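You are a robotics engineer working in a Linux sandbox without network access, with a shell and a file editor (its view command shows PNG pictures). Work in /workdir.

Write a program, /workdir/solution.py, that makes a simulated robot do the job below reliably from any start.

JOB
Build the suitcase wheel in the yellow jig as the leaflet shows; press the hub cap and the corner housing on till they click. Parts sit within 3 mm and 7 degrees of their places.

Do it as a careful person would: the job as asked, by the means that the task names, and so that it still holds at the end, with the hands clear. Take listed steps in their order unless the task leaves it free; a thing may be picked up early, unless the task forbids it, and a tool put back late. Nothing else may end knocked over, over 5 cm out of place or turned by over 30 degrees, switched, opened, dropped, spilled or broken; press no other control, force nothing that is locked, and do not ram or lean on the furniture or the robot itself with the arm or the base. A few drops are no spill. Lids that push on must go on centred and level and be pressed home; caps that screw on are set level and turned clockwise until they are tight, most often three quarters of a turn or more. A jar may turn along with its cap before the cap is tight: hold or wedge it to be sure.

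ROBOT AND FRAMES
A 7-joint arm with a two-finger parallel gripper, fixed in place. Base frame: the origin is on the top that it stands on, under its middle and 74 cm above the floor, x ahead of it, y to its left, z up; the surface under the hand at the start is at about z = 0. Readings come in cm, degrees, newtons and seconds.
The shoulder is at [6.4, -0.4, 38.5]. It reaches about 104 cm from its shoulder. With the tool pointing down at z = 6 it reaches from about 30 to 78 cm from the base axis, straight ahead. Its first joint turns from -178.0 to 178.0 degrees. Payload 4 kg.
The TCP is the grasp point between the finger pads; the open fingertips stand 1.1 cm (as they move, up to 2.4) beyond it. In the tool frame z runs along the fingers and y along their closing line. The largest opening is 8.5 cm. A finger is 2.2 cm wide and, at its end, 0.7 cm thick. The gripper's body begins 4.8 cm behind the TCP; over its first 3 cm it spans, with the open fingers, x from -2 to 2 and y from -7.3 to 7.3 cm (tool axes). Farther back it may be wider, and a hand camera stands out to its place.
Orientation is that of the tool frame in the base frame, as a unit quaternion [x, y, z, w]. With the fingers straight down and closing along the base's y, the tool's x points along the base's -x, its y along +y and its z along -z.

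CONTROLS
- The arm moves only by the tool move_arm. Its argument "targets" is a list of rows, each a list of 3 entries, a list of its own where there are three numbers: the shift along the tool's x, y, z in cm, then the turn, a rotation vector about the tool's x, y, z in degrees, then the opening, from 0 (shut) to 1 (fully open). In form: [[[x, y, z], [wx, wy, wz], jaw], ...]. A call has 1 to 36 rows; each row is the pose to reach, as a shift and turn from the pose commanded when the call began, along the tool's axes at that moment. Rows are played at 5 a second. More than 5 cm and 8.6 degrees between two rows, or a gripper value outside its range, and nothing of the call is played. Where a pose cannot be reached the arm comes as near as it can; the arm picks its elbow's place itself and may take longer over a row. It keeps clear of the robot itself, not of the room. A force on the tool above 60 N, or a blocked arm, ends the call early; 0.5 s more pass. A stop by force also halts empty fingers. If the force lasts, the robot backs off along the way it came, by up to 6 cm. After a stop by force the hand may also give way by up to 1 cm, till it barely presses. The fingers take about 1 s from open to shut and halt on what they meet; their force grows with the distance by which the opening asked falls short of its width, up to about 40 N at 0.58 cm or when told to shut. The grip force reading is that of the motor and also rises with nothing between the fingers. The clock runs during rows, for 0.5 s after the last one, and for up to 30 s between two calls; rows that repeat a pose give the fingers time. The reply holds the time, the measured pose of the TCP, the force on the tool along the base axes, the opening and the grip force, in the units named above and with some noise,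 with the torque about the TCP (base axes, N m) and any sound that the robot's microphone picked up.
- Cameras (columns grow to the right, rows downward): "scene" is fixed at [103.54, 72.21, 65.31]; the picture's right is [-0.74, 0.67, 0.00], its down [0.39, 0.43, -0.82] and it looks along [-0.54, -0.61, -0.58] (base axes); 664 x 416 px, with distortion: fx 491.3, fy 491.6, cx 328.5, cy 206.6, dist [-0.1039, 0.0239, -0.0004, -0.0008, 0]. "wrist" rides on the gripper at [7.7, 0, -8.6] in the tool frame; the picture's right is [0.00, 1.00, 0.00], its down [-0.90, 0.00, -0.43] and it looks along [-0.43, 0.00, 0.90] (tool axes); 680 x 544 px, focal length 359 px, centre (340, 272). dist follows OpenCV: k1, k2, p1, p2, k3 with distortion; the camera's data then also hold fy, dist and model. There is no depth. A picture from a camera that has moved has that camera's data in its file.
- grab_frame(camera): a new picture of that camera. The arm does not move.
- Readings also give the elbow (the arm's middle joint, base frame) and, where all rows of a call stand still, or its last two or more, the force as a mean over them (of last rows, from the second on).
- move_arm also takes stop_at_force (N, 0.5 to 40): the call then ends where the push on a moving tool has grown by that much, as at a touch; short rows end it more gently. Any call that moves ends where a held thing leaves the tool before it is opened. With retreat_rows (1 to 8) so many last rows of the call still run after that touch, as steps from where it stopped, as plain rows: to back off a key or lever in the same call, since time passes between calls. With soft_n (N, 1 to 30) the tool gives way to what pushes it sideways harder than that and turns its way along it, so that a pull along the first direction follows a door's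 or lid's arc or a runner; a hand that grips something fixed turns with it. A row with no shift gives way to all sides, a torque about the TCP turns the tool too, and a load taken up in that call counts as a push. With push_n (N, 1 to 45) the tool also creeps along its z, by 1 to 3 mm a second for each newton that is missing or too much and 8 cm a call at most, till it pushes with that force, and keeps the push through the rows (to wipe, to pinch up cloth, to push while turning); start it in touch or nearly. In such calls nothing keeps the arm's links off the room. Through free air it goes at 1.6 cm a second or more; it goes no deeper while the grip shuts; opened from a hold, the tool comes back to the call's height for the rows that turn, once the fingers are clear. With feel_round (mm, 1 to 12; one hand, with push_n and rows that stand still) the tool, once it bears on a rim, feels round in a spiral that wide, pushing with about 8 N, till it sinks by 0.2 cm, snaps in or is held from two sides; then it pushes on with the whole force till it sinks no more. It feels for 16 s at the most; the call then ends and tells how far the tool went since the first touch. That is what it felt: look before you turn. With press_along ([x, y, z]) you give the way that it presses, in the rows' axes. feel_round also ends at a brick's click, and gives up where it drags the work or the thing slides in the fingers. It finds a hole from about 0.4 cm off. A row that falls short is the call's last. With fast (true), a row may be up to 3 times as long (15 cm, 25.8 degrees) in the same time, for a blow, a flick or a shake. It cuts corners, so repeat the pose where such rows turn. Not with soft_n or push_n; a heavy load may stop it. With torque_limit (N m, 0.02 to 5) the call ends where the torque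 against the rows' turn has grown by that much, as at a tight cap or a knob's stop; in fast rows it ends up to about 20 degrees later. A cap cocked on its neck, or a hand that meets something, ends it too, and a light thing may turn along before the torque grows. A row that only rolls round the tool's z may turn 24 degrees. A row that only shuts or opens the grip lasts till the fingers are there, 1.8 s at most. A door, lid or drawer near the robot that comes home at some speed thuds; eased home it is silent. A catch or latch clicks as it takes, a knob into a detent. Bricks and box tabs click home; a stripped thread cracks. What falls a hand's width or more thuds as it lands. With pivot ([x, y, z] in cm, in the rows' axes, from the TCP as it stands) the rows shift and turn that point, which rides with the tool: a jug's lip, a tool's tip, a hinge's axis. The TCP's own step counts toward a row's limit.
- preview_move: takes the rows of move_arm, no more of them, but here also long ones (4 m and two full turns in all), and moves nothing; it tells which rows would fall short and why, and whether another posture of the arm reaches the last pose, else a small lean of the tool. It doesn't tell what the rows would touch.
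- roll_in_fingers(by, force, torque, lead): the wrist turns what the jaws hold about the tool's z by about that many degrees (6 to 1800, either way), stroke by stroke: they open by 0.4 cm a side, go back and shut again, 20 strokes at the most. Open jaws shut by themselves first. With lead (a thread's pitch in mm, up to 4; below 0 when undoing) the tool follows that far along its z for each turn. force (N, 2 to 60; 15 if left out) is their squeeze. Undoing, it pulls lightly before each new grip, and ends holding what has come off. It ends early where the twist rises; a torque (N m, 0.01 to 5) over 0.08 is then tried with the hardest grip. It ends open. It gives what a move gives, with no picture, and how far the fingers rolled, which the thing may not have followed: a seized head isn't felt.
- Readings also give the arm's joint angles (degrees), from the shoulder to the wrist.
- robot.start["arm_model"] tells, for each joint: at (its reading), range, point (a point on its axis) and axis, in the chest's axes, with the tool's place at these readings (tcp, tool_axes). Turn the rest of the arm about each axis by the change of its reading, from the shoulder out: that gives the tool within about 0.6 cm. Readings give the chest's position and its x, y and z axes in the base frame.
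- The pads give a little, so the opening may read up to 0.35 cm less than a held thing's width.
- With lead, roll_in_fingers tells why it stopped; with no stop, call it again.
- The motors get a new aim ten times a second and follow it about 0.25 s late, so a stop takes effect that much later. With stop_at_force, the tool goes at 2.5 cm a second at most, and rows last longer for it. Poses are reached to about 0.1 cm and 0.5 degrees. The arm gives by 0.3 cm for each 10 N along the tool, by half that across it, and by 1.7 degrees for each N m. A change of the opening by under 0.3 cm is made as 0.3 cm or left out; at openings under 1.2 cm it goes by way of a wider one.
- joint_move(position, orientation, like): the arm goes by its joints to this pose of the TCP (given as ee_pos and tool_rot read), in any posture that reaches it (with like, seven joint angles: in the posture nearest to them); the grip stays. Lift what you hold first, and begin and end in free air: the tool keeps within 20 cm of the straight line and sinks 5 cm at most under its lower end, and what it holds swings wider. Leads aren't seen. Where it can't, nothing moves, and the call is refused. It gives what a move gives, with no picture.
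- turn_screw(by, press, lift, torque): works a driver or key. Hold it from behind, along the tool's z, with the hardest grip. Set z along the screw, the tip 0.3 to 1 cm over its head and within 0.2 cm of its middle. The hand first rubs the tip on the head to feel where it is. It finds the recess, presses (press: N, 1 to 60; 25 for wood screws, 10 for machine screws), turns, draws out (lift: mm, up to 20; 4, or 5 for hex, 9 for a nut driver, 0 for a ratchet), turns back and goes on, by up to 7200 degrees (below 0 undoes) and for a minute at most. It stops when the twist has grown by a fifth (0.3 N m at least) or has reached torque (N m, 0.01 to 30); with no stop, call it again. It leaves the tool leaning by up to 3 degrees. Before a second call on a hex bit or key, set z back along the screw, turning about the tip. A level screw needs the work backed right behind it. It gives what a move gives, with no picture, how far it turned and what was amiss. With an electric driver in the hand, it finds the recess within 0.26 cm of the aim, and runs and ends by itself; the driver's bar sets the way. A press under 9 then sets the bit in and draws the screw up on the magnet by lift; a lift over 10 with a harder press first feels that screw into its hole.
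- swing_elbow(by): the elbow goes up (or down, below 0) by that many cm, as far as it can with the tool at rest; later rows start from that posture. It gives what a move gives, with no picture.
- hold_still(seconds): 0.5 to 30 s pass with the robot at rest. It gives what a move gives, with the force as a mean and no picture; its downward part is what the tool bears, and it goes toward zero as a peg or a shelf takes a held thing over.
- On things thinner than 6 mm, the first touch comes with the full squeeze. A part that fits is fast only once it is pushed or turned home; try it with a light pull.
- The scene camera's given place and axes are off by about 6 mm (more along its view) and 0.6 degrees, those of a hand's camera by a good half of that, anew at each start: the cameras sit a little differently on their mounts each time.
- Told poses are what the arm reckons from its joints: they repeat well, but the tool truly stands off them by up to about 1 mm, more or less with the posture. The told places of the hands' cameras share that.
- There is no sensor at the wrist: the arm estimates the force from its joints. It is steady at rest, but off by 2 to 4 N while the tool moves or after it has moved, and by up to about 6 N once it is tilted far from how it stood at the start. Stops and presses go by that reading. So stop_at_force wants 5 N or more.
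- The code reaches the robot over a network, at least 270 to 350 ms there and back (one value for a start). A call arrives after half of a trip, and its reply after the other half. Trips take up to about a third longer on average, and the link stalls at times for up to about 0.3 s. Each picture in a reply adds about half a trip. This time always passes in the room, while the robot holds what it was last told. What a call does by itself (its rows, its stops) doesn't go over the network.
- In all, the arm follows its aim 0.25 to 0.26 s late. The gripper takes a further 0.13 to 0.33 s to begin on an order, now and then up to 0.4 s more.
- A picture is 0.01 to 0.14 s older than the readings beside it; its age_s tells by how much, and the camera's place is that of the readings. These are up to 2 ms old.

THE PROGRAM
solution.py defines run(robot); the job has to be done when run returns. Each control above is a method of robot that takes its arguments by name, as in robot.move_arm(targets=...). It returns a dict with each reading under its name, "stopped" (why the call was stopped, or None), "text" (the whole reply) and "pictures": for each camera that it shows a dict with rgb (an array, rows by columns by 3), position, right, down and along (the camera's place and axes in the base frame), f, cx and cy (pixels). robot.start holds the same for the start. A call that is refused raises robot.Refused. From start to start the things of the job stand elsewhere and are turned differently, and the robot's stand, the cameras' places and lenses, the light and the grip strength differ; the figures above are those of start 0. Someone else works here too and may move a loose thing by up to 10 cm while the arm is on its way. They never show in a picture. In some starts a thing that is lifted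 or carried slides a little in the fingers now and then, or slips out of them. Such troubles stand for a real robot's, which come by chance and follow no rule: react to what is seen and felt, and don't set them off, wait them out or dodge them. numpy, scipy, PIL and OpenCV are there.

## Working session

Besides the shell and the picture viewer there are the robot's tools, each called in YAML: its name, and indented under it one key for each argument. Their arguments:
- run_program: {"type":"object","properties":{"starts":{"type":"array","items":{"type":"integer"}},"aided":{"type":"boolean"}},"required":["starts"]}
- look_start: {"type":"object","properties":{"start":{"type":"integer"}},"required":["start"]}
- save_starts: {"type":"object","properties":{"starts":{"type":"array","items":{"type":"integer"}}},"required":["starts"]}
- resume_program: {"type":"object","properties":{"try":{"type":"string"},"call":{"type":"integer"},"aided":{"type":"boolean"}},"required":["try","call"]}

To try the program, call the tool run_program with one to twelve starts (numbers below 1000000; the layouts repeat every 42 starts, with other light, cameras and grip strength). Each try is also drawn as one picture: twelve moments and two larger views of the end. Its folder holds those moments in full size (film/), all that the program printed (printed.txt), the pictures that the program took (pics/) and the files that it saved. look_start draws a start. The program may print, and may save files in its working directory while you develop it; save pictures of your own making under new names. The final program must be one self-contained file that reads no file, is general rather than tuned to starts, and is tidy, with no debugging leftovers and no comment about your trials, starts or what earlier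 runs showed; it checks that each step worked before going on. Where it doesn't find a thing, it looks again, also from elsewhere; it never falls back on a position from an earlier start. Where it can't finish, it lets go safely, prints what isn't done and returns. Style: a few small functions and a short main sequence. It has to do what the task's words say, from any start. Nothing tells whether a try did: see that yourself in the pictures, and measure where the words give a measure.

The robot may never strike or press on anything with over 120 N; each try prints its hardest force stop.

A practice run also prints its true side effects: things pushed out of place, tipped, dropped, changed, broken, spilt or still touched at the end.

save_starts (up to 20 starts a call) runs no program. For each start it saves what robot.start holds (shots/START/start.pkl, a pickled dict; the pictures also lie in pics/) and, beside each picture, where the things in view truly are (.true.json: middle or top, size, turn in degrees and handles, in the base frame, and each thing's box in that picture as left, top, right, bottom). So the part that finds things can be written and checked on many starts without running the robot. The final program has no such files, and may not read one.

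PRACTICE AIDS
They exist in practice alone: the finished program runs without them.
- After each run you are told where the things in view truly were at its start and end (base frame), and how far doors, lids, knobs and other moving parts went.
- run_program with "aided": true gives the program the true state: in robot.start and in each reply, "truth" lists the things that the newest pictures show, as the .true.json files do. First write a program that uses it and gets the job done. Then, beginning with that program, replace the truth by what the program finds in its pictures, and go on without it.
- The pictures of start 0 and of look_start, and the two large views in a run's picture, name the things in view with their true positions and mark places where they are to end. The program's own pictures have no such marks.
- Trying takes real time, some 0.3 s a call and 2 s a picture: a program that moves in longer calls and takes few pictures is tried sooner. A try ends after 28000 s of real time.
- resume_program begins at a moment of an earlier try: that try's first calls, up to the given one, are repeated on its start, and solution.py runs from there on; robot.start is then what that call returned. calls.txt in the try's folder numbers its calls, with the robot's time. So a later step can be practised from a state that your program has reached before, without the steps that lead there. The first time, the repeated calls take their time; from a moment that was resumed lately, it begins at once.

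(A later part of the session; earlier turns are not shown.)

```bash
cd /workdir && cat src/a_geom.py src/b_models.py
```

```text
"""Builds the suitcase wheel in its jig: pin, wheel, bearing, fork, bearing, wheel, hub cap, corner housing.

Parts are found by colour, and measured on the table, in the hand and in the jig by fitting their shapes to the
edges in the hand camera's pictures. Lengths are in cm, angles in degrees, forces in N.
"""
from dataclasses import dataclass, replace
from functools import cache, cached_property
from itertools import product

import cv2
import numpy as np
from scipy.ndimage import gaussian_filter1d
from scipy.optimize import minimize
from scipy.spatial.transform import Rotation

# ---------------------------------------------------------------- poses (4 x 4, cm and degrees)


def pose(x=0.0, y=0.0, z=0.0, rx=0.0, ry=0.0, rz=0.0):
    """A shift and a rotation vector as one matrix."""
    matrix = np.eye(4)
    matrix[:3, :3] = cv2.Rodrigues(np.radians([rx, ry, rz]))[0]
    matrix[:3, 3] = x, y, z
    return matrix


def coordinates(matrix):
    """The six arguments of pose() that give this matrix."""
    return np.r_[matrix[:3, 3], Rotation.from_matrix(matrix[:3, :3]).as_rotvec(degrees=True)]


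def apply(matrix, points):
    return np.asarray(points, float) @ matrix[:3, :3].T + matrix[:3, 3]


inv = np.linalg.inv
norm = np.linalg.norm


def yaw_of(matrix):
    return np.degrees(np.arctan2(matrix[1, 0], matrix[0, 0]))


def lean_of(matrix):
    """How far the z axis is from pointing straight up."""
    return np.degrees(np.arccos(np.clip(matrix[2, 2], -1, 1)))


def righting(up):
    """The least turn that makes this direction point up."""
    axis = np.cross(up, (0, 0, 1)) + (0, 1e-9, 0)
    return pose(0, 0, 0, *axis / norm(axis) * np.degrees(np.arccos(up[2] / norm(up))))


def wrap(angle):
    return (angle + 180) % 360 - 180


# ---------------------------------------------------------------- shapes


class Prism:
    """A convex outline drawn out from low to high along an axis; with low == high, a mere marking."""

    def __init__(self, outline, low, high, axis=2):
        self.outline, self.low, self.high = np.array(outline, float), low, high
        self.axes = np.roll(np.eye(3), -1 - axis, 0)
        side = np.roll(self.outline, -1, 0) - self.outline
        outward = np.c_[side[:, 1], -side[:, 0]] / norm(side, axis=1)[:, None]
        self.normals = np.vstack([outward @ self.axes[:2], self.axes[2], -self.axes[2]])
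        self.offsets = np.r_[(outward * self.outline).sum(1), high, -low]

    def distance(self, points):
        return (points @ self.normals.T - self.offsets).max(-1)

    def hides(self, points, eye):
        """Whether the solid stands between each point and the eye."""
        if self.high == self.low:
            return np.zeros(len(points), bool)
        rate = (eye - points) @ self.normals.T + 1e-12
        cross = (self.offsets - 0.02 - points @ self.normals.T) / rate
        enter = np.where(rate < 0, cross, 0).max(1)
        return enter < np.where(rate > 0, cross, 1).min(1)

    def segments(self, eye):
        low, high = (np.c_[self.outline, np.full(len(self.outline), h)] for h in (self.low, self.high))
        rims = [(high, np.roll(high, -1, 0))]
        return rims + [(low, np.roll(low, -1, 0)), (low, high)] if self.high > self.low else rims

    @cached_property
    def skeleton(self):
        """The corners, and points all along the edges."""
        corners = [np.c_[self.outline, [height] * len(self.outline)] @ self.axes for height in (self.low, self.high)]
        return np.vstack(corners + [self.edges(np.full(3, 99.0), 0.4)[0]])

    def edges(self, eye, step):
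        """Points along the edges, with the edges' directions."""
        points, tangents = [np.zeros((0, 3))], [np.zeros((0, 3))]
        for starts, ends in self.segments(self.axes @ eye):
            for start, end in zip(starts, ends):
                count = int(norm(end - start) / step)
                points.append(start + np.outer((np.arange(count) + 1) / (count + 1), end - start))
                tangents.append(np.tile(end - start, (count, 1)))
        return np.vstack(points) @ self.axes, np.vstack(tangents) @ self.axes


class Drum(Prism):
    """A cylinder; with low == high, a circle on a face."""

    def __init__(self, radius, low, high, at=(0, 0), axis=2):
        self.radius, self.at = radius, np.array(at, float)
        super().__init__(self.at + radius * circle(16), low, high, axis)

    def segments(self, eye):
        toward = eye[:2] - self.at
        spread = np.arccos(min(1, self.radius / norm(toward)))
        angles = np.arctan2(toward[1], toward[0]) + np.array([-spread, spread])
        flanks = self.at + self.radius * np.c_[np.cos(angles), np.sin(angles)]
        return [(np.c_[flanks, [self.low] * 2], np.c_[flanks, [self.high] * 2])]

    def edges(self, eye, step):
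        points, tangents = super().edges(eye, step)
        spokes = circle(max(12, int(6.3 * self.radius / step)))
        for height in {self.low, self.high}:
            points = np.vstack([points, np.c_[self.at + self.radius * spokes, [height] * len(spokes)] @ self.axes])
            tangents = np.vstack([tangents, np.c_[-spokes[:, 1], spokes[:, 0], [0] * len(spokes)] @ self.axes])
        return points, tangents


def circle(count):
    angles = np.arange(count) * 2 * np.pi / count
    return np.c_[np.cos(angles), np.sin(angles)]


def box(x0, x1, y0, y1, z0, z1):
    return Prism([(x0, y0), (x1, y0), (x1, y1), (x0, y1)], z0, z1)


def ring(radius, height, at=(0, 0), axis=2):
    return Drum(radius, height, height, at, axis)


def rings(radii, height):
    return [ring(radius, height) for radius in radii]


def hidden(shapes, points, eye):
    return np.any([shape.hides(points, eye) for shape in shapes], axis=0)


def skeleton(shapes):
    return np.vstack([shape.skeleton for shape in shapes])


# ---------------------------------------------------------------- what the things look like

PLATE_TOP, PIN_TIP, WHEEL_TOP = 0.8, 6.65, 2.72
JIG_BODY = [box(-6, 13.5, -5.5, 5.5, 0.06, PLATE_TOP), box(-2.99, 2.68, -2.79, 2.79, PLATE_TOP, 1.42), ring(0.85, 1.42),
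            box(3, 3.68, -0.77, 2.77, PLATE_TOP, 1.9),
            box(3, 3.68, -1.55, -0.77, PLATE_TOP, 3.75), box(3, 3.68, 2.77, 3.55, PLATE_TOP, 3.75)]
JIG_FITTINGS = [box(-0.27, 7.27, -5.11, -3.69, 0.82, 0.82),
                *[ring(0.37, 0.92, (x, y)) for x in (-5, 12.5) for y in (-4.5, 4.5)],
                *[Drum(0.39, 1.42, 5.62, (-2.44, y)) for y in (-1.7, 1.7)],
                *[ring(0.2, 6.22, (-2.44, y)) for y in (-1.7, 1.7)]]
JIG = JIG_BODY + JIG_FITTINGS
TYRE, GREY_FACE, RED_FACE = Drum(2.48, 0.27, 1.03), (2.0, 0.99), (2.0, 1.83, 1.21, 0.32)
HOUSING_SIDE = [(1, -2.78), (2.61, -2.78), (4.6, -1.65), (4.78, -1.14), (4.78, 2.78), (1, 2.78)]
BOARD = [box(-8.3, 6.7, -3.5, 3.5, 0, 0.8), box(-0.7, 2.1, -1.3, 1.5, 0.8, 1.7), Drum(0.25, 1.7, 2.5)]
ROBOT_BASE = [box(-14, 13, -14, 22, 4, 9.8)]
LEAFLET = [box(-21, 21, 0, 0.5, height, height + 2) for height in range(0, 30, 2)]
LEAFLET_LEAN = 28
LEAFLET_PRINT = {
    (0.62, 0.42, 0.2): [(-18, 22.3), (-15.5, 21.3), (-12, 21.8), (-7.5, 4.3), (-1, 3.1), (2.5, 3.1), (3, 4.6),
                        (7.5, 2.5), (7.5, 5), (7.5, 7.3), (17.5, 2.5), (17.5, 5), (17.5, 7.3), (11, 7.6)],
    (0.2, 0.28, 0.45): [(-12, 4.3), (-1.3, 5.5), (0.3, 7), (14.3, 4.7), (14.3, 6.3)],
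    (1.0, 1.0, 1.05): [(5.4, 2.5), (5.4, 5), (5.4, 7.3), (19.5, 2.5), (19.5, 7), (8, 0.6), (17, 0.6), (-9.3, 6.8),
                       (3, 7.3), (-15, 19), (-12, 25), (-7, 2.1), (-7.5, 7.3), (-18, 14), (-18, 25.5)],
}


@dataclass(eq=False)
class Part:
    """A part in its own frame, whose z is up when it is mounted; the jig's origin lies under its pocket."""
    name: str
    shapes: list
    seat: tuple                     # its origin in the jig when mounted
    stroke: float                   # how far from its seat it meets the pin, the pocket or the stem
    width: float                    # between the pads
    band: tuple                     # the heights that the pads cover
    patch: tuple                    # the colour that gives it away, and the least and greatest length of that patch
    mark: tuple                     # colour, radius and height of a circle on it that tells it from the others
    handles: list                   # to turn it over: frames with y between the pads, each with its width
    rests: list                     # the ways to lay it down, upright first; from the others a turn about y rights it
    height: float = 0               # of its origin where it waits
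    grip: tuple = None              # x, y and turn of the place to take it, unless it is round
    side: tuple = (0, 0, 1)         # from where it is put on
    clicks: bool = False

    @cached_property
    def points(self):
        return skeleton(self.shapes)


ON_RIM = [pose(ry=lean) for lean in (0, 90, -90, 180)]
PIN = Part("axle pin", [Drum(0.8, 0, 0.21), Drum(0.295, 0.21, 5.12), ring(0.16, 5.42)],
           (0, 0, 1.2), 0.25, 0.6, (2.9, 5.4), ("steel", 1, 12), ("grey", 0.55, 0.2),
           [(pose(z=0.1), 1.6)] + [(pose(z=height), 0.6) for height in (1.8, 2.8, 3.8, 4.8)],
           [pose(ry=lean) for lean in (0, 96, -96)])
GREY_WHEEL = Part("lower wheel", [TYRE, *rings(GREY_FACE, 1.3), *rings(RED_FACE, 0)],
                  (0, 0, 1.42), 5.23, 5, (0.25, 1.1), ("black", 4.2, 7), ("grey", 1.5, 1.3), 
                  [(pose(z=0.65), 5)], ON_RIM + [pose(ry=72), pose(ry=-72)])
RED_WHEEL = replace(GREY_WHEEL, name="upper wheel", shapes=[TYRE, *rings(RED_FACE, 1.3), *rings(GREY_FACE, 0)],
                    seat=(0, 0, 4.5), stroke=1.65, mark=("red", 1.52, 1.3))
LOWER_BEARING = Part("lower bearing", [Drum(0.93, 0, 0.6), *rings((0.785, 0.487, 0.305), 0.6)],
                     (0, 0, 2.2), 4.45, 1.9, (0.0, 0.6), ("blue", 0.9, 2.6), ("blue", 0.63, 0.6), [(pose(z=0.3), 1.9)], ON_RIM)
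UPPER_BEARING = replace(LOWER_BEARING, name="upper bearing", seat=(0, 0, 4.4), stroke=2.25)
CAP = Part("hub cap", [Drum(1.085, 0, 0.87), ring(0.95, 1.1), ring(0.3, 0)],
           (0, 0, 5.82), 0.83, 2.2, (0.0, 0.9), ("red", 1.6, 3.6), ("red", 0.4, 1.1), [(pose(z=0.45), 2.2)], ON_RIM,
           clicks=True)
FORK = Part("wheel fork",
            [Drum(1.06, -0.79, 0.79), ring(0.3, 0.79), ring(0.3, -0.79),
             Prism([(0.3, -0.98), (3, -0.3), (3, 2.12), (0.3, 0.76)], -0.72, 0.72),
             Drum(1.66, 3.19, 3.81, (1, 0), 0), ring(1.51, 3, (1, 0), 0), Drum(0.39, 3.81, 5.75, (1, 0), 0),
             ring(0.19, 6.19, (1, 0), 0)],
            (0, 0, 3.6), 3.85, 2.12, (-0.5, 0.8), ("black", 4.2, 9), ("black", 0.7, 0.8),
            [(pose(5.2, 1, rx=roll), 0.8) for roll in range(0, 180, 10)],
            [pose(rz=90) @ pose(ry=pitch) @ pose(rx=roll) for pitch, roll in ((-11, 3), (6, 90), (-25, -90), (-11, 177))],
            height=2.5, grip=(0.3, 0.07, 14))
HOUSING = Part("corner housing",
               [Drum(1.6, 0, 0.6, axis=0), ring(0.44, 0, axis=0), box(0.6, 0.99, -2.78, 2.78, -2.78, 2.78),
                Drum(0.845, 0.99, 2.99, axis=0), ring(0.44, 2.99, axis=0), Prism(HOUSING_SIDE, -2.78, -2.42),
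                Prism([(-y, x) for x, y in HOUSING_SIDE], 2.42, 2.78, 1)],
               (3.8, 1, 3.65), 2.4, 5.6, (-1.7, 2.0), ("blue", 4.5, 13), ("blue", 0.1, 0),
               [(pose(0.8), 5.6), (pose(0.8, rx=90), 5.6), (pose(1.5, rz=90), 3)],
               [pose(), pose(ry=-90), pose(rz=90) @ pose(rx=-90)],
               height=2.8, grip=(1.4, 0, 0), side=(1, 0, 0), clicks=True)
STEPS = [PIN, GREY_WHEEL, LOWER_BEARING, FORK, UPPER_BEARING, RED_WHEEL, CAP, HOUSING]

CAMERA_IN_TOOL = pose(7.7, 0, -8.6, ry=-25.48) @ pose(rz=90)
FULL_GAP = 8.5


def fingertip(gap):
    """How far the fingertips stand beyond the TCP at this opening."""
    return np.sqrt(5.749 ** 2 - (gap / 2 - 0.57) ** 2) - 3.27


def pads(gap):
    tip, inner = fingertip(gap), gap / 2
    face = [(tip - 3.75, -1.1), (tip - 0.4, -1.1), (tip, -0.7), (tip, 0.7), (tip - 0.4, 1.1), (tip - 3.75, 1.1)]
    return [Prism(face, *sorted(side * (inner + np.array(layer))), 1)
            for side in (-1, 1) for layer in ((0.01, 0.16), (0.16, 0.675))]


def fingers(gap):
    """The pads, fingers and links with a little to spare, and the gripper's body."""
    tip, inner = fingertip(gap), gap / 2
    links = [(min(inner, 2.5), -8), (7.3, -8), (inner + 3.2, tip - 4.6), (inner + 2, tip - 3.75), (inner, tip - 3.75)]
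    return [box(-1.15, 1.15, inner - 0.05, inner + 0.75, tip - 3.8, tip + 0.03),
            box(-1.15, 1.15, -inner - 0.75, -inner + 0.05, tip - 3.8, tip + 0.03),
            box(-0.85, 0.85, inner, inner + 1.6, tip - 3.8, tip - 0.5),
            box(-0.85, 0.85, -inner - 1.6, -inner, tip - 3.8, tip - 0.5),
            Prism(links, -2, 2, 0), Prism([(-y, z) for y, z in links[::-1]], -2, 2, 0),
            box(-3, 3, -4.3, 4.3, -9, -6.2)]


WRIST = [box(3, 10.3, -2.7, 2.7, -13, -7), Drum(4.8, -17, -7.5), Drum(9, -31, -17)]
```

```bash
cd /workdir && cat src/c_vision.py
```

```text
# ---------------------------------------------------------------- pictures


class Picture:
    """One picture without distortion, its colours given as multiples of the table's.

    For the hand's camera, hand leads from the camera's told place to the tool, and mount from there to its true place."""

    def __init__(self, data, table=None, hand=np.eye(4), mount=np.eye(4)):
        self.data = data
        self.focal = np.array([data["f"], data.get("fy", data["f"])])
        self.centre = np.array([data["cx"], data["cy"]]) - 0.5
        rgb = data["rgb"]
        if "dist" in data:
            lens = np.vstack([np.c_[np.diag(self.focal), self.centre], [0, 0, 1]])
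            rgb = cv2.undistort(rgb, lens, np.asarray(data["dist"], float))
        self.table = table_colour(rgb) if table is None else table
        self.tones = (rgb / self.table).astype(np.float32)
        axes = Rotation.from_matrix(np.c_[data["right"], data["down"], data["along"]])
        self.tool = pose(*data["position"], *axes.as_rotvec(degrees=True)) @ hand
        self.camera = self.tool @ mount
        self.screens, self.heeded = [], np.ones(rgb.shape[:2], np.float32)

    def ignore(self, mask):
        """From now on the edges under this mask do not count."""
        self.heeded[mask] = self.slopes[mask] = 0

    def project(self, points):
        """Pixels of points given in the camera's frame."""
        return points[..., :2] / np.maximum(points[..., 2:], 0.1) * self.focal + self.centre

    def pixels(self, points):
        return self.project(apply(inv(self.camera), points))

    def shows(self, pixels, margin=3):
        return ((pixels > margin) & (pixels < np.array(self.tones.shape[1::-1]) - 1 - margin)).all(-1)

    def onto(self, pixels, height):
        """Where the rays through these pixels meet a level plane."""
        rays = np.c_[(pixels - self.centre) / self.focal, np.ones(len(pixels))] @ self.camera[:3, :3].T
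        eye = self.camera[:3, 3]
        return (eye + rays * ((height - eye[2]) / np.minimum(rays[:, 2:], -0.05)))[:, :2]

    def cover(self, things, margin):
        """A mask of the pixels that these (shapes, place) pairs take up."""
        mask = np.zeros(self.tones.shape[:2], np.uint8)
        for shapes, place in things:
            for shape in shapes:
                points = apply(inv(self.camera) @ place, shape.skeleton)
                if (points[:, 2] > 0.5).any():
                    pixels = np.clip(self.project(points[points[:, 2] > 0.5]), -9000, 9000)
                    cv2.fillConvexPoly(mask, cv2.convexHull(pixels.astype(np.int32)), 1)
        return cv2.dilate(mask, np.ones((2 * margin + 1,) * 2, np.uint8)) > 0

    @cached_property
    def slopes(self):
        """The products of the colour gradients, from which the contrast across any direction follows."""
        smooth = cv2.GaussianBlur(self.tones, (0, 0), 0.8)
        du, dv = (cv2.Sobel(smooth, -1, *order, scale=1 / 8) for order in ((1, 0), (0, 1)))
        return np.dstack([(du * du).sum(2), (du * dv).sum(2), (dv * dv).sum(2)])

    @cached_property
    def gleam(self):
        """How much each pixel belongs to a narrow bright or bluish streak, as on a steel rod that lies down."""
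        blueness = cv2.GaussianBlur(2 * self.tones[..., 2] - self.tones[..., 0], (0, 0), 1.2)
        streaks = cv2.morphologyEx(blueness, cv2.MORPH_TOPHAT, cv2.getStructuringElement(cv2.MORPH_ELLIPSE, (15, 15)))
        return cv2.GaussianBlur(np.tanh(streaks / 0.25), (0, 0), 1.2)

    @cached_property
    def colours(self):
        red, green, blue = cv2.GaussianBlur(self.tones, (0, 0), 0.8).transpose(2, 0, 1)
        return {"yellow": (blue < 0.58 * red) & (green > 0.7 * red) & (red > 0.4),
                "red": (green < 0.7 * red) & (blue > 0.8 * green) & (red > 0.3),
                "blue": blue - red > 0.05 + 0.16 * red,
                "black": (np.maximum(red, blue) < 0.55) & (blue - red < 0.1) & (red - blue < 0.06),
                "grey": (green > 0.88 * red) & (blue > 0.85 * red) & (blue < 1.45 * red) & (red > 0.25),
                "steel": self.slopes[..., 0] + self.slopes[..., 2] > 0.05 ** 2,
                "gleam": (self.gleam > 0.22) & (blue > 0.62 * red) & (blue < 1.5 * red)}


def table_colour(rgb):
    """The table is the large, pale, warm surface."""
    pixels = rgb[::4, ::4].reshape(-1, 3).astype(float)
    pale = pixels[(pixels.min(1) > 0.62 * pixels.max(1)) & (pixels.sum(1) > 0.75 * np.percentile(pixels.sum(1), 90))]
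    return np.median(pale if len(pale) else pixels, 0) + 1e-3


def sample(image, pixels, how=cv2.INTER_LINEAR):
    pixels = pixels.astype(np.float32)
    return cv2.remap(image, pixels[..., 0], pixels[..., 1], how, borderMode=cv2.BORDER_REPLICATE)


def patches(mask):
    """The outline of each connected patch of a mask."""
    mask = cv2.morphologyEx(mask.astype(np.uint8), cv2.MORPH_CLOSE, np.ones((3, 3), np.uint8))
    outlines, _ = cv2.findContours(mask, cv2.RETR_LIST, cv2.CHAIN_APPROX_NONE)
    return [outline[:, 0] for outline in outlines if cv2.contourArea(outline, oriented=True) < -12]


def footprint(picture, outline, height):
    """Centre, length, breadth and direction of a patch that lies at this height."""
    centre, (length, breadth), angle = cv2.minAreaRect(picture.onto(outline, height).astype(np.float32))
    return np.array(centre), max(length, breadth), min(length, breadth), angle + 90 * (length < breadth)


# ---------------------------------------------------------------- fitting shapes to the edges in pictures


def visible_edges(picture, shapes, view, spacing=3):
    """Edge points of shapes that stand at view in the camera's frame, with their pixels and normals in the picture."""
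    eye = inv(view)[:3, 3]
    step = spacing * norm(eye) / picture.focal[0]
    points, tangents = map(np.vstack, zip(*(shape.edges(eye, step) for shape in shapes)))
    seen = apply(view, points)
    pixels = picture.project(seen)
    keep = picture.shows(pixels) & (seen[:, 2] > 1) & ~hidden(shapes, points, eye)
    for others, place in picture.screens:
        if others is not shapes or not np.allclose(inv(picture.camera) @ place, view, atol=1.2):
            back = inv(place) @ picture.camera
            keep[keep] = ~hidden(others, apply(back, seen[keep]), back[:3, 3])
    along = picture.project(apply(view, points + 1e-3 * tangents))[keep] - pixels[keep]
    return points[keep], pixels[keep], along[:, ::-1] * (-1, 1) / (norm(along, axis=1)[:, None] + 1e-12)


def edge_mask(picture, things, margin):
    """A mask of the pixels near the visible edges of these (shapes, place) pairs."""
    mask = np.zeros(picture.tones.shape[:2], np.uint8)
    for shapes, place in things:
        _, pixels, _ = visible_edges(picture, shapes, inv(picture.camera) @ place, spacing=1.5)
        mask[tuple(pixels.round().astype(int).T[::-1])] = 1
    return cv2.dilate(mask, np.ones((2 * margin + 1,) * 2, np.uint8)) > 0


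def nearest_edges(picture, pixels, normals, reach):
    """How far along its normal each pixel has an edge, and how far that edge can be trusted."""
    if not len(pixels):
        return np.zeros(0), np.zeros(0)
    steps = np.arange(-reach - 3, reach + 3.01, 0.5)
    lines = pixels[:, None] + steps[:, None] * normals[:, None]
    sideways = normals[:, None, ::-1] * (-1, 1)
    profiles = sum(sample(picture.tones, lines + k * sideways, cv2.INTER_CUBIC) for k in (-1, 0, 1)) / 3
    contrast = 2 * norm(gaussian_filter1d(profiles, 1.4, axis=1, order=1), axis=2)
    before, here, after, steps = contrast[:, :-2], contrast[:, 1:-1], contrast[:, 2:], steps[1:-1]
    merit = (here > before) * (here >= after) * (abs(steps) <= reach) * np.sqrt(here) * np.exp(-(steps / reach) ** 2)
    peak = np.arange(len(pixels)), merit.argmax(1)
    between = (after - before)[peak] / np.maximum((2 * here - before - after)[peak], 1e-9) / 4
    offsets = steps[peak[1]] + np.clip(between, -0.3, 0.3)
    trust = (merit[peak] > 0) * np.clip((here[peak] - 0.015) / 0.045, 0, 1) / (1 + (offsets / (0.3 * reach)) ** 2)
    return offsets, trust * sample(picture.heeded, (pixels + offsets[:, None] * normals)[None])[0]


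def refine(pictures, shapes, guess, spread, pivot=np.eye(4), reaches=(4, 3, 2, 2, 2)):
    """The pose near guess that fits the pictures best, and the share of its edges that they bear out.

    spread tells how far the guess may be off, in the coordinates of the frame pivot of the shapes."""
    start, back, scaled = guess @ pivot, inv(pivot), np.zeros(6)
    for reach in reaches:
        stiffness, pull, trusts = np.eye(6), -scaled, [np.zeros(5)]
        places = [start @ pose(*(scaled + nudge) * spread) @ back for nudge in 1e-3 * np.eye(7, 6, -1)]
        for picture in pictures:
            view, *nudged = inv(picture.camera) @ places
            points, pixels, normals = visible_edges(picture, shapes, view)
            offsets, trust = nearest_edges(picture, pixels, normals, reach)
            rates = np.array([((picture.project(apply(other, points)) - pixels) * normals).sum(1) for other in nudged]) / 1e-3
            stiffness, pull = stiffness + (rates * trust) @ rates.T, pull + rates @ (trust * offsets)
            trusts.append(trust)
        scaled = scaled + np.linalg.solve(stiffness, pull)
    return start @ pose(*scaled * spread) @ back, np.concatenate(trusts).mean()


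def best(fits):
    """Of these (pose, match) pairs, the one that matches best."""
    return max(fits, key=lambda pair: pair[1], default=(None, 0))


def ranked(fits):
    return sorted(fits, key=lambda pair: -pair[1])


def likeness(picture, shapes, place, shifts):
    """How well the edges in the picture match the shapes, moved from place by each of the shifts."""
    _, pixels, normals = visible_edges(picture, shapes, inv(picture.camera) @ place, spacing=5)
    if len(pixels) < 8:
        return np.zeros(len(shifts))
    moves = picture.pixels(place[:3, 3] + shifts) - picture.pixels(place[:3, 3])
    uu, uv, vv = sample(picture.slopes, pixels + moves[:, None], cv2.INTER_NEAREST).transpose(2, 0, 1)
    nu, nv = normals.T
    across = uu * nu * nu + 2 * uv * nu * nv + vv * nv * nv
    return (np.tanh(np.sqrt(abs(across)) / 0.08) * (across / (uu + vv + 1e-4)) ** 2).sum(1) / (len(pixels) + 8)


def shifted(pictures, shapes, place, shifts):
    """The pose moved by the shift that matches the pictures best, and how well."""
    scores = sum(likeness(picture, shapes, place, shifts) for picture in pictures)
    return pose(*shifts[scores.argmax()]) @ place, scores.max()


def search(picture, shapes, guesses, radius):
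    """The best of these poses, each shifted across the line of sight by up to radius."""
    step = 1.5 * abs(inv(picture.camera) @ guesses[0])[2, 3] / picture.focal[0]
    span = np.arange(-radius, radius + step / 15, step)
    shifts = np.dstack(np.meshgrid(span, span)).reshape(-1, 2) @ picture.camera[:3, :2].T
    return best(shifted([picture], shapes, guess, shifts) for guess in guesses)[0]


def at_height(picture, place, height):
    """The pose moved along the line of sight to this height."""
    moved = place.copy()
    moved[:3, 3] = *picture.onto(picture.pixels(place[None, :3, 3]), height)[0], height
    return moved
```

```bash
cd /workdir && cat src/d_arm.py src/e_find.py
```

```text
# ---------------------------------------------------------------- the arm

SHOULDER, UPPER_ARM, FOREARM, HAND = np.array([6.0, 0, 38.5]), 42.1, 31.4, 31.0
FLIP = pose(rx=180)


class Trouble(Exception):
    """A step did not work."""


def heading(point):
    return np.degrees(np.arctan2(point[1], point[0] - SHOULDER[0]))


def raised(place, by):
    return pose(z=by) @ place


def backed(tool, by):
    return tool @ pose(z=-by)


def slope_of(tool):
    """How far the fingers are from pointing straight down."""
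    return 180 - lean_of(tool)


def polar(tool):
    """Radius, heading, height, lean (two angles) and twist; at no twist the camera is on the far side of the hand."""
    turn = heading(tool[:3, 3])
    local = pose(rz=-turn) @ pose(-SHOULDER[0]) @ tool @ FLIP
    lean = np.array([-local[1, 2], local[0, 2]]) * lean_of(local) / (norm(local[:2, 2]) + 1e-12)
    return np.r_[local[0, 3], turn, local[2, 3], lean, yaw_of(pose(0, 0, 0, *-lean) @ local)]


def from_polar(radius, turn, height, lean_x, lean_y, twist):
    return pose(SHOULDER[0], rz=turn) @ pose(radius, 0, height, lean_x, lean_y) @ pose(rz=twist) @ FLIP


def arc(start, end, step=4.0):
    """Poses from one set of polar coordinates to another, round the robot's base."""
    change = abs(end - start)
    length = norm([change[0], change[2], np.radians(change[1]) * max(start[0], end[0])])
    count = int(max(length / step, (change[1] + change[5] + norm(change[3:5])) / 7)) + 1
    return [from_polar(*between) for between in np.linspace(start, end, count + 1)[1:]]


def line(start, end, step):
    change = coordinates(inv(start) @ end)
    count = int(max(norm(change[:3]) / step, norm(change[3:]) / 7)) + 1
    return [start @ pose(*change * k / count) for k in range(1, count + 1)]


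def reachable(tool):
    """Whether the arm takes this pose with its elbow up and some room at every joint."""
    wrist = tool[:3, 3] - HAND * tool[:3, 2] - SHOULDER
    span = norm(wrist)
    if not 26.5 < span < 71.3 or abs(polar(tool)[5]) > 140:
        return False
    slope = np.arcsin(wrist[2] / span) - np.arccos((FOREARM ** 2 + span ** 2 - UPPER_ARM ** 2) / (2 * FOREARM * span))
    forearm = np.r_[np.cos(slope) * wrist[:2] / norm(wrist[:2]), np.sin(slope)]
    return forearm @ tool[:3, 2] > np.cos(np.radians(110))


def camera_pose(target, distance, twist=0.0, slant=0.0):
    """The tool pose from which the camera looks at target, slanting back toward the hand's side by slant."""
    tool = pose(*target, rz=heading(target) + twist) @ FLIP @ pose(ry=25.48 - slant)
    return tool @ pose(*-apply(CAMERA_IN_TOOL, (0, 0, distance)))


class Arm:
    """The robot: the pose that it was last told (aim), the one that it has reached (tool), and what it holds.

    holding is the width of the part between the pads, held that part's pose in the tool's frame."""

    def __init__(self, robot):
        self.robot, self.jaw, self.mount, self.table = robot, 1.0, CAMERA_IN_TOOL, None
        self.holding, self.held, self.clicked, self.bias = None, None, False, np.zeros(3)
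        self.read(robot.start)
        self.aim = self.tool
        self.hand = inv(Picture(robot.start["pictures"]["wrist"]).camera) @ self.tool

    def read(self, reply):
        self.reply, self.gap, self.force = reply, reply["finger_gap"], np.array(reply["contact_force"])
        self.tool = pose(*reply["ee_pos"] + self.bias, *Rotation.from_quat(reply["tool_rot"]).as_rotvec(degrees=True))
        self.clicked |= "snap" in reply["text"] or "click" in reply["text"]

    def follow(self, path, **options):
        """Go through these poses; False if something stopped the arm."""
        for first in range(0, len(path), 34):
            rows = [coordinates(inv(self.aim) @ place) for place in path[first:first + 34]]
            targets = [[row[:3].tolist(), row[3:].tolist(), self.jaw] for row in rows]
            try:
                self.read(self.robot.move_arm(targets=targets, **options))
            except self.robot.Refused as refusal:
                raise Trouble(f"a move was refused ({refusal})") from refusal
            reset = self.reply["stopped"] or "commanded pose is now" in self.reply["text"]
            self.aim = self.tool if reset else path[first + len(rows) - 1]
            if self.holding and self.gap < self.holding - 0.45:
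                self.holding = None
                raise Trouble("it slipped out of the fingers")
            if self.reply["stopped"]:
                return False
        if norm((self.tool - self.aim)[:3, 3]) < 0.25:
            self.aim = pose(*0.3 * (self.tool - self.aim)[:3, 3]) @ self.aim
        return True

    def move(self, target, step=3.0, **options):
        return self.follow(line(self.aim, target, step) + [target], **options)

    def open(self, gap):
        self.jaw, self.holding = float(np.clip(gap / FULL_GAP, 0, 1)), None
        self.follow([self.aim] * 2)

    def push(self, goal, way, to_click):
        """Creep along way to goal, or till it clicks, and make up for how the arm yields to the load."""
        unloaded, left, home = self.force, (goal - self.tool)[:3, 3] @ way, 0
        for _ in range(40):
            load = self.force - unloaded
            sideways = 0.015 * (load - way * (load @ way))
            on_line = pose(*way * (0.3 - left) + sideways) @ goal
            if not self.follow([on_line @ inv(self.tool) @ self.aim]):
                break
            left = (goal - self.tool)[:3, 3] @ way
            home += self.clicked if to_click else left < 0.2
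            if home == 3 - to_click or left < -0.6 or (unloaded - self.force) @ way > 41:
                break
        self.move(pose(*way * -left) @ goal, step=0.6)

    def unwind(self):
        """Lift the hand and turn the camera to its far side, where the last joint has room both ways."""
        self.move(raised(self.aim, max(0.0, 35 - self.aim[2, 3])))
        start, last_joint = polar(self.aim), self.reply["joint angles"][6]
        start[5] = last_joint + wrap(start[5] - last_joint)
        self.follow(arc(start, start * (1, 1, 1, 0, 0, 0)))

    def look(self):
        """A picture from the hand; the readings of the tool's place are brought in line with it."""
        data = self.robot.grab_frame(camera="wrist")["pictures"]["wrist"]
        picture = Picture(data, self.table, self.hand, self.mount)
        picture.screens = [(fingers(self.gap), picture.tool)]
        drift = 0.4 * (picture.tool - self.tool)[:3, 3]
        self.bias, self.aim, self.tool = self.bias + drift, pose(*drift) @ self.aim, picture.tool
        return picture


# ---------------------------------------------------------------- finding the things


def find_mount(data, gap):
    """How the camera truly sits on the hand, told by the finger pads in its picture, and how well they match."""
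    picture = Picture(data)
    guesses = [picture.camera @ pose(z=depth) @ inv(CAMERA_IN_TOOL) for depth in np.arange(-1.5, 1.6, 0.2)]
    hand, match = best(refine([picture], pads(gap), search(picture, pads(gap), [guess], 0.9), [0.3] * 3 + [0.4] * 3, reaches=(3, 2, 2, 2))
                       for guess in guesses)
    return inv(hand) @ picture.camera, match


def jig_guesses(picture):
    """Both ways that the jig may lie in the patch of yellow that is most like its plate."""
    prints = [footprint(picture, outline, PLATE_TOP) for outline in patches(picture.colours["yellow"])]
    prints = [(abs(length - 20) + abs(breadth - 11.5), centre, angle) for centre, length, breadth, angle in prints]
    misfit, centre, angle = min(prints, key=lambda entry: entry[0], default=(99, None, None))
    return [pose(*centre, rz=angle + turn) @ pose(-3.75) for turn in (0, 180)] if misfit < 7 else []


def find_jig(picture):
    return best(refine([picture], JIG, search(picture, JIG, [guess], 1.5), (1, 1, 1, 0.5, 0.5, 3), reaches=(9, 6, 4, 3, 2))
                for guess in jig_guesses(picture))


def find_leaflet(picture, jig):
    """The place of the leaflet's face, found by the colours of its print among the places behind the jig."""
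    tones = cv2.GaussianBlur(picture.tones, (0, 0), 1.5)
    points = np.array([(u, 0, v) for spots in LEAFLET_PRINT.values() for u, v in spots])
    colours = np.array([colour for colour, spots in LEAFLET_PRINT.items() for _ in spots])
    shifts = np.dstack(np.meshgrid(np.arange(-20, 24, 0.5), np.arange(10, 32, 0.5), 0)).reshape(-1, 3) @ jig[:3, :3].T
    fits = []
    for turn in range(-20, 21, 2):
        face = jig @ pose(rz=turn) @ pose(rx=-LEAFLET_LEAN)
        pixels = picture.pixels(apply(face, points) + shifts[:, None])
        likeness = np.maximum(1 - 2 * norm(sample(tones, pixels) - colours, axis=2), 0)
        matches = np.where(picture.shows(pixels), likeness, 0.3).mean(1)
        fits.append((pose(*shifts[matches.argmax()]) @ face, matches.max()))
    return best(fits)


def centred(picture, part, place, outline):
    """The pose shifted along the table so that the part comes to lie where the outline is."""
    for _ in range(2):
        boxes = picture.pixels(apply(place, part.points)), outline
        have, want = picture.onto(np.array([(box.min(0) + box.max(0)) / 2 for box in boxes]), place[2, 3])
        place = pose(*want - have) @ place
    return place


def share(mask, picture, place, points):
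    """How many of these points of a thing fall on the mask."""
    pixels = picture.pixels(apply(place, points))
    return (picture.shows(pixels) * sample(mask.astype(np.uint8), pixels[None], cv2.INTER_NEAREST)).mean()


def marked(picture, part, place):
    """How much of the part's mark has the right colour."""
    colour, radius, height = part.mark
    return share(picture.colours[colour], picture, place, np.c_[radius * circle(16), [height] * 16])


def suspects(picture, part, mask, height):
    """The patches of the mask that have the part's size: outline, centre and length."""
    _, least, greatest = part.patch
    found = [(outline, *footprint(picture, outline, height)[:2]) for outline in patches(mask)]
    return [(outline, centre, length) for outline, centre, length in found
            if least < length < greatest and 12 < norm(centre - SHOULDER[:2]) < 100]


def sight(picture, part, level, free):
    """The places in the free part of the picture where this part waits upright, each with how well it matches."""
    found, height = [], level + part.height
    for outline, centre, length in suspects(picture, part, picture.colours[part.patch[0]] & free, height + part.mark[2]):
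        guesses = [centred(picture, part, pose(*centre, height, rz=turn), outline)
                   for turn in range(0, 360, 10 if part.grip else 360)]
        place = at_height(picture, search(picture, part.shapes, guesses, max(0.7, length / 4)), height)
        place, match = refine([picture], part.shapes, place, (0.3, 0.3, 0.2, 0, 0, 5 * bool(part.grip)))
        explained = picture.cover([(part.shapes, place)], 5)[outline[:, 1], outline[:, 0]].mean()
        found.append((place, match * explained * marked(picture, part, place) * share(free, picture, place, part.points) ** 2))
    return [pair for pair in found if pair[1] > 0.33]


def resting(part, turned, spot):
    """The part, turned like this, with its middle over the spot and its lowest point on it."""
    points = apply(turned, part.points)
    return pose(*np.subtract(spot, np.r_[points[:, :2].mean(0), points[:, 2].min()])) @ turned


def overlap(picture, shapes, place, patch):
    cover = picture.cover([(shapes, place)], 0)
    return np.count_nonzero(cover & patch) / (np.count_nonzero(cover | patch) + 1)


def accounted(picture, shapes, place, patch):
    """How much of the contrast in the shapes and in the patch lies on the edges that they have at this place."""
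    contrast = (picture.slopes[..., 0] + picture.slopes[..., 2]) * (picture.cover([(shapes, place)], 2) | patch)
    return contrast[edge_mask(picture, [(shapes, place)], 1)].sum() / (contrast.sum() + 1e-9)


def recognise(pictures, part, outline, level):
    """The pose, whichever way up, in which the part best explains a patch of the first picture, and how well."""
    first, middle = pictures[0], pose(*part.points.mean(0))
    painted = replace(part, shapes=part.shapes[:-2]) if part is FORK else part
    patch = cv2.fillPoly(np.zeros(first.tones.shape[:2], np.uint8), [outline], 1)
    patch = cv2.morphologyEx(patch, cv2.MORPH_OPEN, np.ones((5, 5), np.uint8)) > 0
    outline = np.argwhere(patch)[:, ::-1] if patch.any() else outline
    centre = footprint(first, outline, level + 1)[0]

    def fit(views, place, tilt=10):
        spread = 0.5, 0.5, 0.5, tilt, tilt, 10 * bool(part.grip)
        place, match = refine(views, part.shapes, place, spread, middle, (7, 5, 4, 3, 2, 2))
        match *= accounted(first, part.shapes, place, patch) * overlap(first, painted.shapes, place, patch)
        return place, match * (2 + max(marked(view, part, place) for view in views)) / 3

    def deepened(place):
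        ray = np.outer(np.arange(-0.06, 0.2, 0.004), (first.camera - place @ middle)[:3, 3])
        return shifted(pictures, part.shapes, place, ray)[0]

    turns = [pose(rz=turn) @ rest for rest in part.rests for turn in range(0, 360, 10)]
    turns += [pose(0, 0, 0, *turn) for turn in Rotation.random(6000 if part.grip else 200, 0).as_rotvec(degrees=True)]
    guesses = [centred(first, painted, resting(part, turn, (*centre, level)), outline) for turn in turns]
    guesses.sort(key=lambda place: -overlap(first, painted.shapes, place, patch))
    fits = ranked(fit([first], search(first, part.shapes, [place], 0.8)) for place in guesses[:300])
    place, match = best(fit(pictures, deepened(place)) for place, _ in fits[:60])
    upright, as_upright = fit(pictures, place @ middle @ inv(righting(place[2, :3])) @ inv(middle), 0)
    return (upright, as_upright) if lean_of(place) < 12 and as_upright > 0.85 * match else (place, match)


def lying_pin(pictures, outline, level):
    """The pose of a pin that lies down, found by the gleam along its shaft, and how clear that is."""
    shaft = [(-0.15, y, z) for y in (0, -0.6, 0.6) for z in np.linspace(-2.4, 2.4, 20)]
    points, weights = shaft + [(0, 0, z) for z in (-3.3, -3, 3, 3.3)], np.repeat([1, -0.3, -1], [20, 40, 4]) / 20

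    def rod(x):
        return pose(*x[:3], rz=20 * x[3]) @ pose(ry=90 + 20 * x[4])

    def dullness(x):
        return -np.mean([sample(view.gleam, view.pixels(apply(rod(x), points))[None]) @ weights for view in pictures])

    prints = [(footprint(pictures[0], outline, level + height), level + height) for height in (0.6, 1.3, 2.2, 3.2)]
    starts = [np.r_[centre, height, angle / 20, 0] for (centre, _, _, angle), height in prints]
    fits = [minimize(dullness, start, method="Nelder-Mead", options={"initial_simplex": start + 0.4 * np.eye(6, 5)})
            for start in starts]
    place, shine = best((rod(fit.x), -fit.fun) for fit in fits)
    along = np.outer(np.arange(-0.5, 0.5, 0.05), place[:3, 2])
    return best(shifted(pictures, PIN.shapes[:1], place @ end @ pose(z=-2.7), along) for end in (pose(), FLIP))[0], shine - 0.36


class Bench:
    """What is known of the things on the table; astray tells whereabouts a part was dropped or put down."""

    def __init__(self, jig, leaflet):
        self.jig, self.leaflet, self.board = jig, leaflet, []
        self.loose = {part: [] for part in (HOUSING, RED_WHEEL, CAP, LOWER_BEARING, GREY_WHEEL, FORK, PIN)}
        self.mounted, self.astray = [], {}

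    def stack(self):
        return [(part.shapes, self.jig @ pose(*part.seat)) for part in self.mounted]

    def surroundings(self):
        return [(LEAFLET, self.leaflet), (ROBOT_BASE, np.eye(4))]

    def fixed(self):
        return [(JIG, self.jig)] + self.surroundings() + self.stack()

    def obstacles(self):
        """Points all over the things on the table."""
        loose = [(part.shapes, place) for part, found in self.loose.items() for place, _ in found]
        return np.vstack([apply(place, skeleton(shapes)) for shapes, place in self.fixed() + self.board + loose])

    def places(self, part):
        return next(found for kind, found in self.loose.items() if kind.shapes is part.shapes)

    def forget(self, part, place):
        """Strike out what was seen where this part is."""
        points = apply(place, part.points)[:, :2]
        for found in self.loose.values():
            found[:] = [pair for pair in found if norm(points - pair[0][:2, 3], axis=1).min() > 0.8]

    def notice(self, picture):
        """Bring the places of the loose parts up to date with a picture."""
        free = ~picture.cover(self.fixed() + picture.screens, 4)
        for part, known in self.loose.items():
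            if all(step in self.mounted for step in STEPS if step.shapes is part.shapes):
                continue
            seen = sight(picture, part, self.jig[2, 3], free)
            unseen = [(place, match) for place, match in known if share(free, picture, place, part.points) < 0.99
                      and all(norm((place - other)[:2, 3]) > 1.5 for other, _ in seen)]
            known[:] = ranked(seen + unseen)
            if part is FORK and seen:
                self.board = [(BOARD, raised(known[0][0], -FORK.height))]
            free &= ~picture.cover([(part.shapes, place) for place, _ in seen] + self.board * (part is FORK), 4)

    def strays(self, picture, part, near):
        """The patches of the part's colour that no known thing explains, the nearest first."""
        colour = part.patch[0]
        known = [(other, self.jig @ pose(*other.seat)) for other in self.mounted]
        known += [(other, place) for other, found in self.loose.items() for place, _ in found if other.patch != part.patch]
        alike = [(other.shapes, place) for other, place in known if colour in (other.patch[0], other.mark[0], "steel")]
        explained, mask = picture.cover(alike + self.surroundings() + picture.screens, 4), picture.colours[colour]
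        if part is PIN:
            mask = mask & ~picture.cover([(JIG, self.jig)] + self.board, 6) | picture.colours["gleam"]
            explained |= picture.cover([(JIG_FITTINGS, self.jig)], 4)
            picture.gleam[explained] = 0
            picture.ignore(edge_mask(picture, [(JIG, self.jig)], 2))
        picture.ignore(explained)
        found = suspects(picture, part, mask & ~explained, self.jig[2, 3] + 1)
        return sorted(found, key=lambda suspect: norm(suspect[1] - near[:2]))
```

```bash
cd /workdir && cat src/f_plan.py src/z_main.py
```

```text
# ---------------------------------------------------------------- planning


def opening(width):
    return width + 1.6


def hover(tool):
    """Where the hand looks at a part before it goes in for it."""
    return backed(tool, max(5.0, 11 - tool[2, 3]))


def clearance(tool, gap, obstacles):
    """How near the hand comes to any of these points."""
    points = apply(inv(tool), obstacles[norm(obstacles - tool[:3, 3], axis=1) < 36])
    near = points[norm(points, axis=1) < 14]
    gaps = [shape.distance(near) for shape in fingers(gap)] + [shape.distance(points) for shape in WRIST]
    return np.concatenate(gaps + [[9]]).min()


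@cache
def hand_points(width):
    """Points all over the hand, shut on this width and opened round it."""
    gaps = width, opening(width)
    tips = [box(-1.1, 1.1, -gap / 2 - 0.675, gap / 2 + 0.675, fingertip(gap) - 1, fingertip(gap)) for gap in gaps]
    return skeleton(tips + [shape for gap in gaps for shape in fingers(gap)[4:]] + WRIST)


def headroom(part, place, tool, width):
    """How much deeper the hand, at tool in the part's frame, could go before it meets what the part lies on."""
    lowest = [(points @ matrix[2, :3]).min() + matrix[2, 3]
              for points, matrix in ((hand_points(width), place @ tool), (part.points, place))]
    return (lowest[0] - lowest[1]) / -(place @ tool)[2, 2]


def way_in(tool):
    return [backed(tool, by) for by in (0, 1.5, 3.5, 6)] + [raised(hover(tool), by) for by in (4, 0)]


def way_down(tool):
    return [raised(tool, by) for by in (0, 1.5, 3.5, 6, 9)]


def roomiest(options, obstacles, room):
    """Of these (cost, tool poses, gap, choice) options, the cheapest whose poses the hand takes with room to spare."""
    top = np.inf, None
    for cost, way, gap, choice in sorted(options, key=lambda option: option[0]):
        if cost < top[0] and reachable(way[0]) and reachable(way[-1]):
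            least = min(clearance(tool, gap, obstacles) for tool in way)
            cost += 10 * max(0, room - least) + 20 * max(0, 0.2 - least)
            if least > -0.1 and cost < top[0]:
                top = cost, choice
    if top[1] is None:
        raise Trouble("the hand has no room to get there")
    return top[1]


def viewpoint(bench, spot, distance, slant=10, aside=0):
    """A tool pose from which the camera sees the spot above the fingers, at about this slant."""
    options = []
    for more, twist in product(range(-40, 51, 10), range(-90, 91, 45)):
        tool = camera_pose(spot, distance, twist, slant + more) @ pose(-distance / 8, aside)
        options.append((abs(more) / 10 + abs(twist) / 40, [tool], FULL_GAP, tool))
    return roomiest(options, bench.obstacles(), 2)


def grip_pose(part, turn, tilt):
    """The tool in the part's frame, with the lowest corner of the pads at the foot of the part's band."""
    x, y, direction = part.grip or (0, 0, 0)
    low, high = part.band
    slope = np.tan(np.radians(abs(tilt))) + 1e-6
    corner = max(0.3, min(1.1 * np.hypot(1, slope) - (high - low) * slope, 0.4 * (high - low) / slope))
    side = 1 if tilt >= 0 else -1
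    return (pose(x, y, low, rz=direction + turn) @ pose(-side * corner) @ FLIP @ pose(ry=tilt)
            @ pose(side * 1.1, 0, -fingertip(part.width)))


def mounting_grips(bench, part, place):
    """The tool poses in a part's frame, each with its cost, in which it can go from an upright stand into the jig."""
    if lean_of(place) > lean_of(part.rests[0]) + 6 or place[2, 3] > bench.jig[2, 3] + part.height + 0.5:
        return
    for turn, tilt in product(range(0, 360, 180 if part.grip else 10), range(-25, 46, 5)):
        grip = grip_pose(part, turn, tilt)
        short = max(0.0, -0.1 - headroom(part, place, grip, part.width))
        if short < 0.8 and reachable(place @ grip) and (not part.grip or reachable(bench.jig @ pose(*part.seat) @ grip)):
            yield (abs(tilt) + slope_of(place @ grip)) / 10 + 8 * short, backed(grip, short)


def plan_grip(bench, part, place):
    """The tool's pose in the part's frame in which to take it for mounting."""
    options = [(cost + (polar(place @ grip)[5] / 50) ** 2, way_in(place @ grip), opening(part.width), grip)
               for cost, grip in mounting_grips(bench, part, place)]
    return roomiest(options, np.vstack([bench.obstacles(), apply(place, part.points)]), 0.7)


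def strain(tool):
    """The cost of a leaning pose; to lean sideways the arm swings its elbow far out, toward the room's walls."""
    _, _, _, sideways, outward, twist = polar(tool)
    return (sideways / 4) ** 2 + (outward / 35) ** 2 + (twist / 70) ** 2


def plan_turn(bench, part, place):
    """How to take a part as it lies and lay it down nearer to upright: the tool in its frame, the width, the rest."""
    options, points = [], apply(place, part.points)
    for (handle, width), turn, swing in product(part.handles, range(0, 360, 180 if part.grip else 10), range(0, 360, 5)):
        middle = handle @ pose(rz=turn) @ backed(pose(ry=swing), fingertip(width))
        tool, height = place @ middle, (place @ handle)[2, 3] - points[:, 2].min()
        bite = height - (width + 1.5) * abs(tool[2, 1])
        if bite < min(0.4, 0.8 * height) or slope_of(tool) > 62 or strain(tool) > 40:
            continue
        for rest, aside in product(part.rests, (-0.6, 0, 0.6)):
            rest, grip = rest if part.grip else rest @ pose(rz=-turn), middle @ pose(aside)
            depth = min(1.1, headroom(part, place, grip, width), headroom(part, rest, grip, width)) - 0.1
            grip = backed(grip, -depth)
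            if slope_of(rest @ grip) < 62 and depth > 0.1 and clearance(grip, width + 0.4, part.points) > 0:
                cost = lean_of(rest) / 4 + strain(place @ grip) + (slope_of(rest @ grip) / 35) ** 2 + abs(aside) - 2 * depth
                options.append((cost, way_down(place @ grip), opening(width), (grip, width, rest)))
    return roomiest(options, np.vstack([bench.obstacles(), points]), 0.5)


def awkwardness(bench, part, place, rest):
    """The cost of a place for the next grip. A part is righted best by a hand that swings straight in or out."""
    radius, turn = polar(place)[:2]
    if lean_of(place) < 20:
        return abs(radius - 48) / 3 + bool(part.grip) * (wrap(yaw_of(place) - yaw_of(bench.jig)) / 60) ** 2
    outward = pose(rz=turn)[:3, 0]
    hinge, top = (place @ inv(rest))[:3, 1], place[:3, 2]
    return (6 * outward @ hinge) ** 2 + (abs(radius - 40) + 3 if outward @ top > 0.5 else abs(radius - 61))


def plan_rest(bench, part, arm, rest):
    """The place on a clear spot beside the jig where to lay the held part, turned like rest."""
    obstacles, options = bench.obstacles(), []
    for radius, swing in product((40, 45, 50, 56, 62), range(-45, 46, 5)):
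        spot = apply(pose(SHOULDER[0], rz=heading(bench.jig[:3, 3]) + swing), (radius, 0, bench.jig[2, 3]))
        crowding = max(0, 10 - norm((obstacles - spot)[:, :2], axis=1).min()) ** 2
        for turn in range(0, 360, 10) if -23 < apply(inv(bench.jig), spot)[1] < 16 else []:
            place = resting(part, pose(rz=heading(spot) + turn) @ rest, spot)
            tool = place @ inv(arm.held)
            cost = crowding + strain(tool) + awkwardness(bench, part, place, rest)
            options.append((cost, way_down(tool), opening(arm.holding), place))
    return roomiest(options, obstacles, 1.5)


def shortfall(part):
    """The lower bearing sinks into its wheel, where the fingers cannot follow it."""
    return WHEEL_TOP + 0.15 - part.seat[2] if part is LOWER_BEARING else 0


def plan_seat(bench, part, held):
    """The part's pose in the jig; a round part is turned so that the fingers fit in beside it."""
    options = []
    for turn in [0] if part.grip else range(0, 360, 5):
        seat = pose(*part.seat, rz=turn)
        across = abs(wrap(2 * yaw_of(seat @ inv(held)))) / 2
        tool = bench.jig @ raised(seat, shortfall(part)) @ inv(held)
        options.append((across / 10 + (polar(tool)[5] / 70) ** 2, way_down(tool), part.width + 0.6, seat))
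    points = np.vstack([apply(place, skeleton(shapes)) for shapes, place in bench.fixed()])
    local = apply(inv(bench.jig), points)
    beside = (norm(local[:, :2], axis=1) > 1.2) & (local[:, 2] > part.seat[2] + part.band[0] + shortfall(part) + 0.1)
    return roomiest(options, points[beside], 0.3)


def travel(arm, bench, target):
    """Go up, across and down to a pose, high enough to pass over everything."""
    obstacles = np.vstack([apply(place, skeleton(shapes)) for shapes, place in bench.surroundings()])
    for height in (14.5, 20, 26, 33):
        up, over = (raised(place, max(0.0, height - place[2, 3])) for place in (arm.aim, target))
        across = arc(polar(up), polar(over))
        if min(clearance(place, arm.gap, obstacles) for place in across[:-1] or across) > 1.5:
            break
    if not arm.follow(line(arm.aim, up, 3) + across + line(over, target, 3) + [target]):
        raise Trouble(f"the arm was stopped on its way ({arm.reply['stopped']})")


def run(robot):
    arm = Arm(robot)
    arm.unwind()
    bench = find_bench(arm)
    assemble(arm, bench)
```

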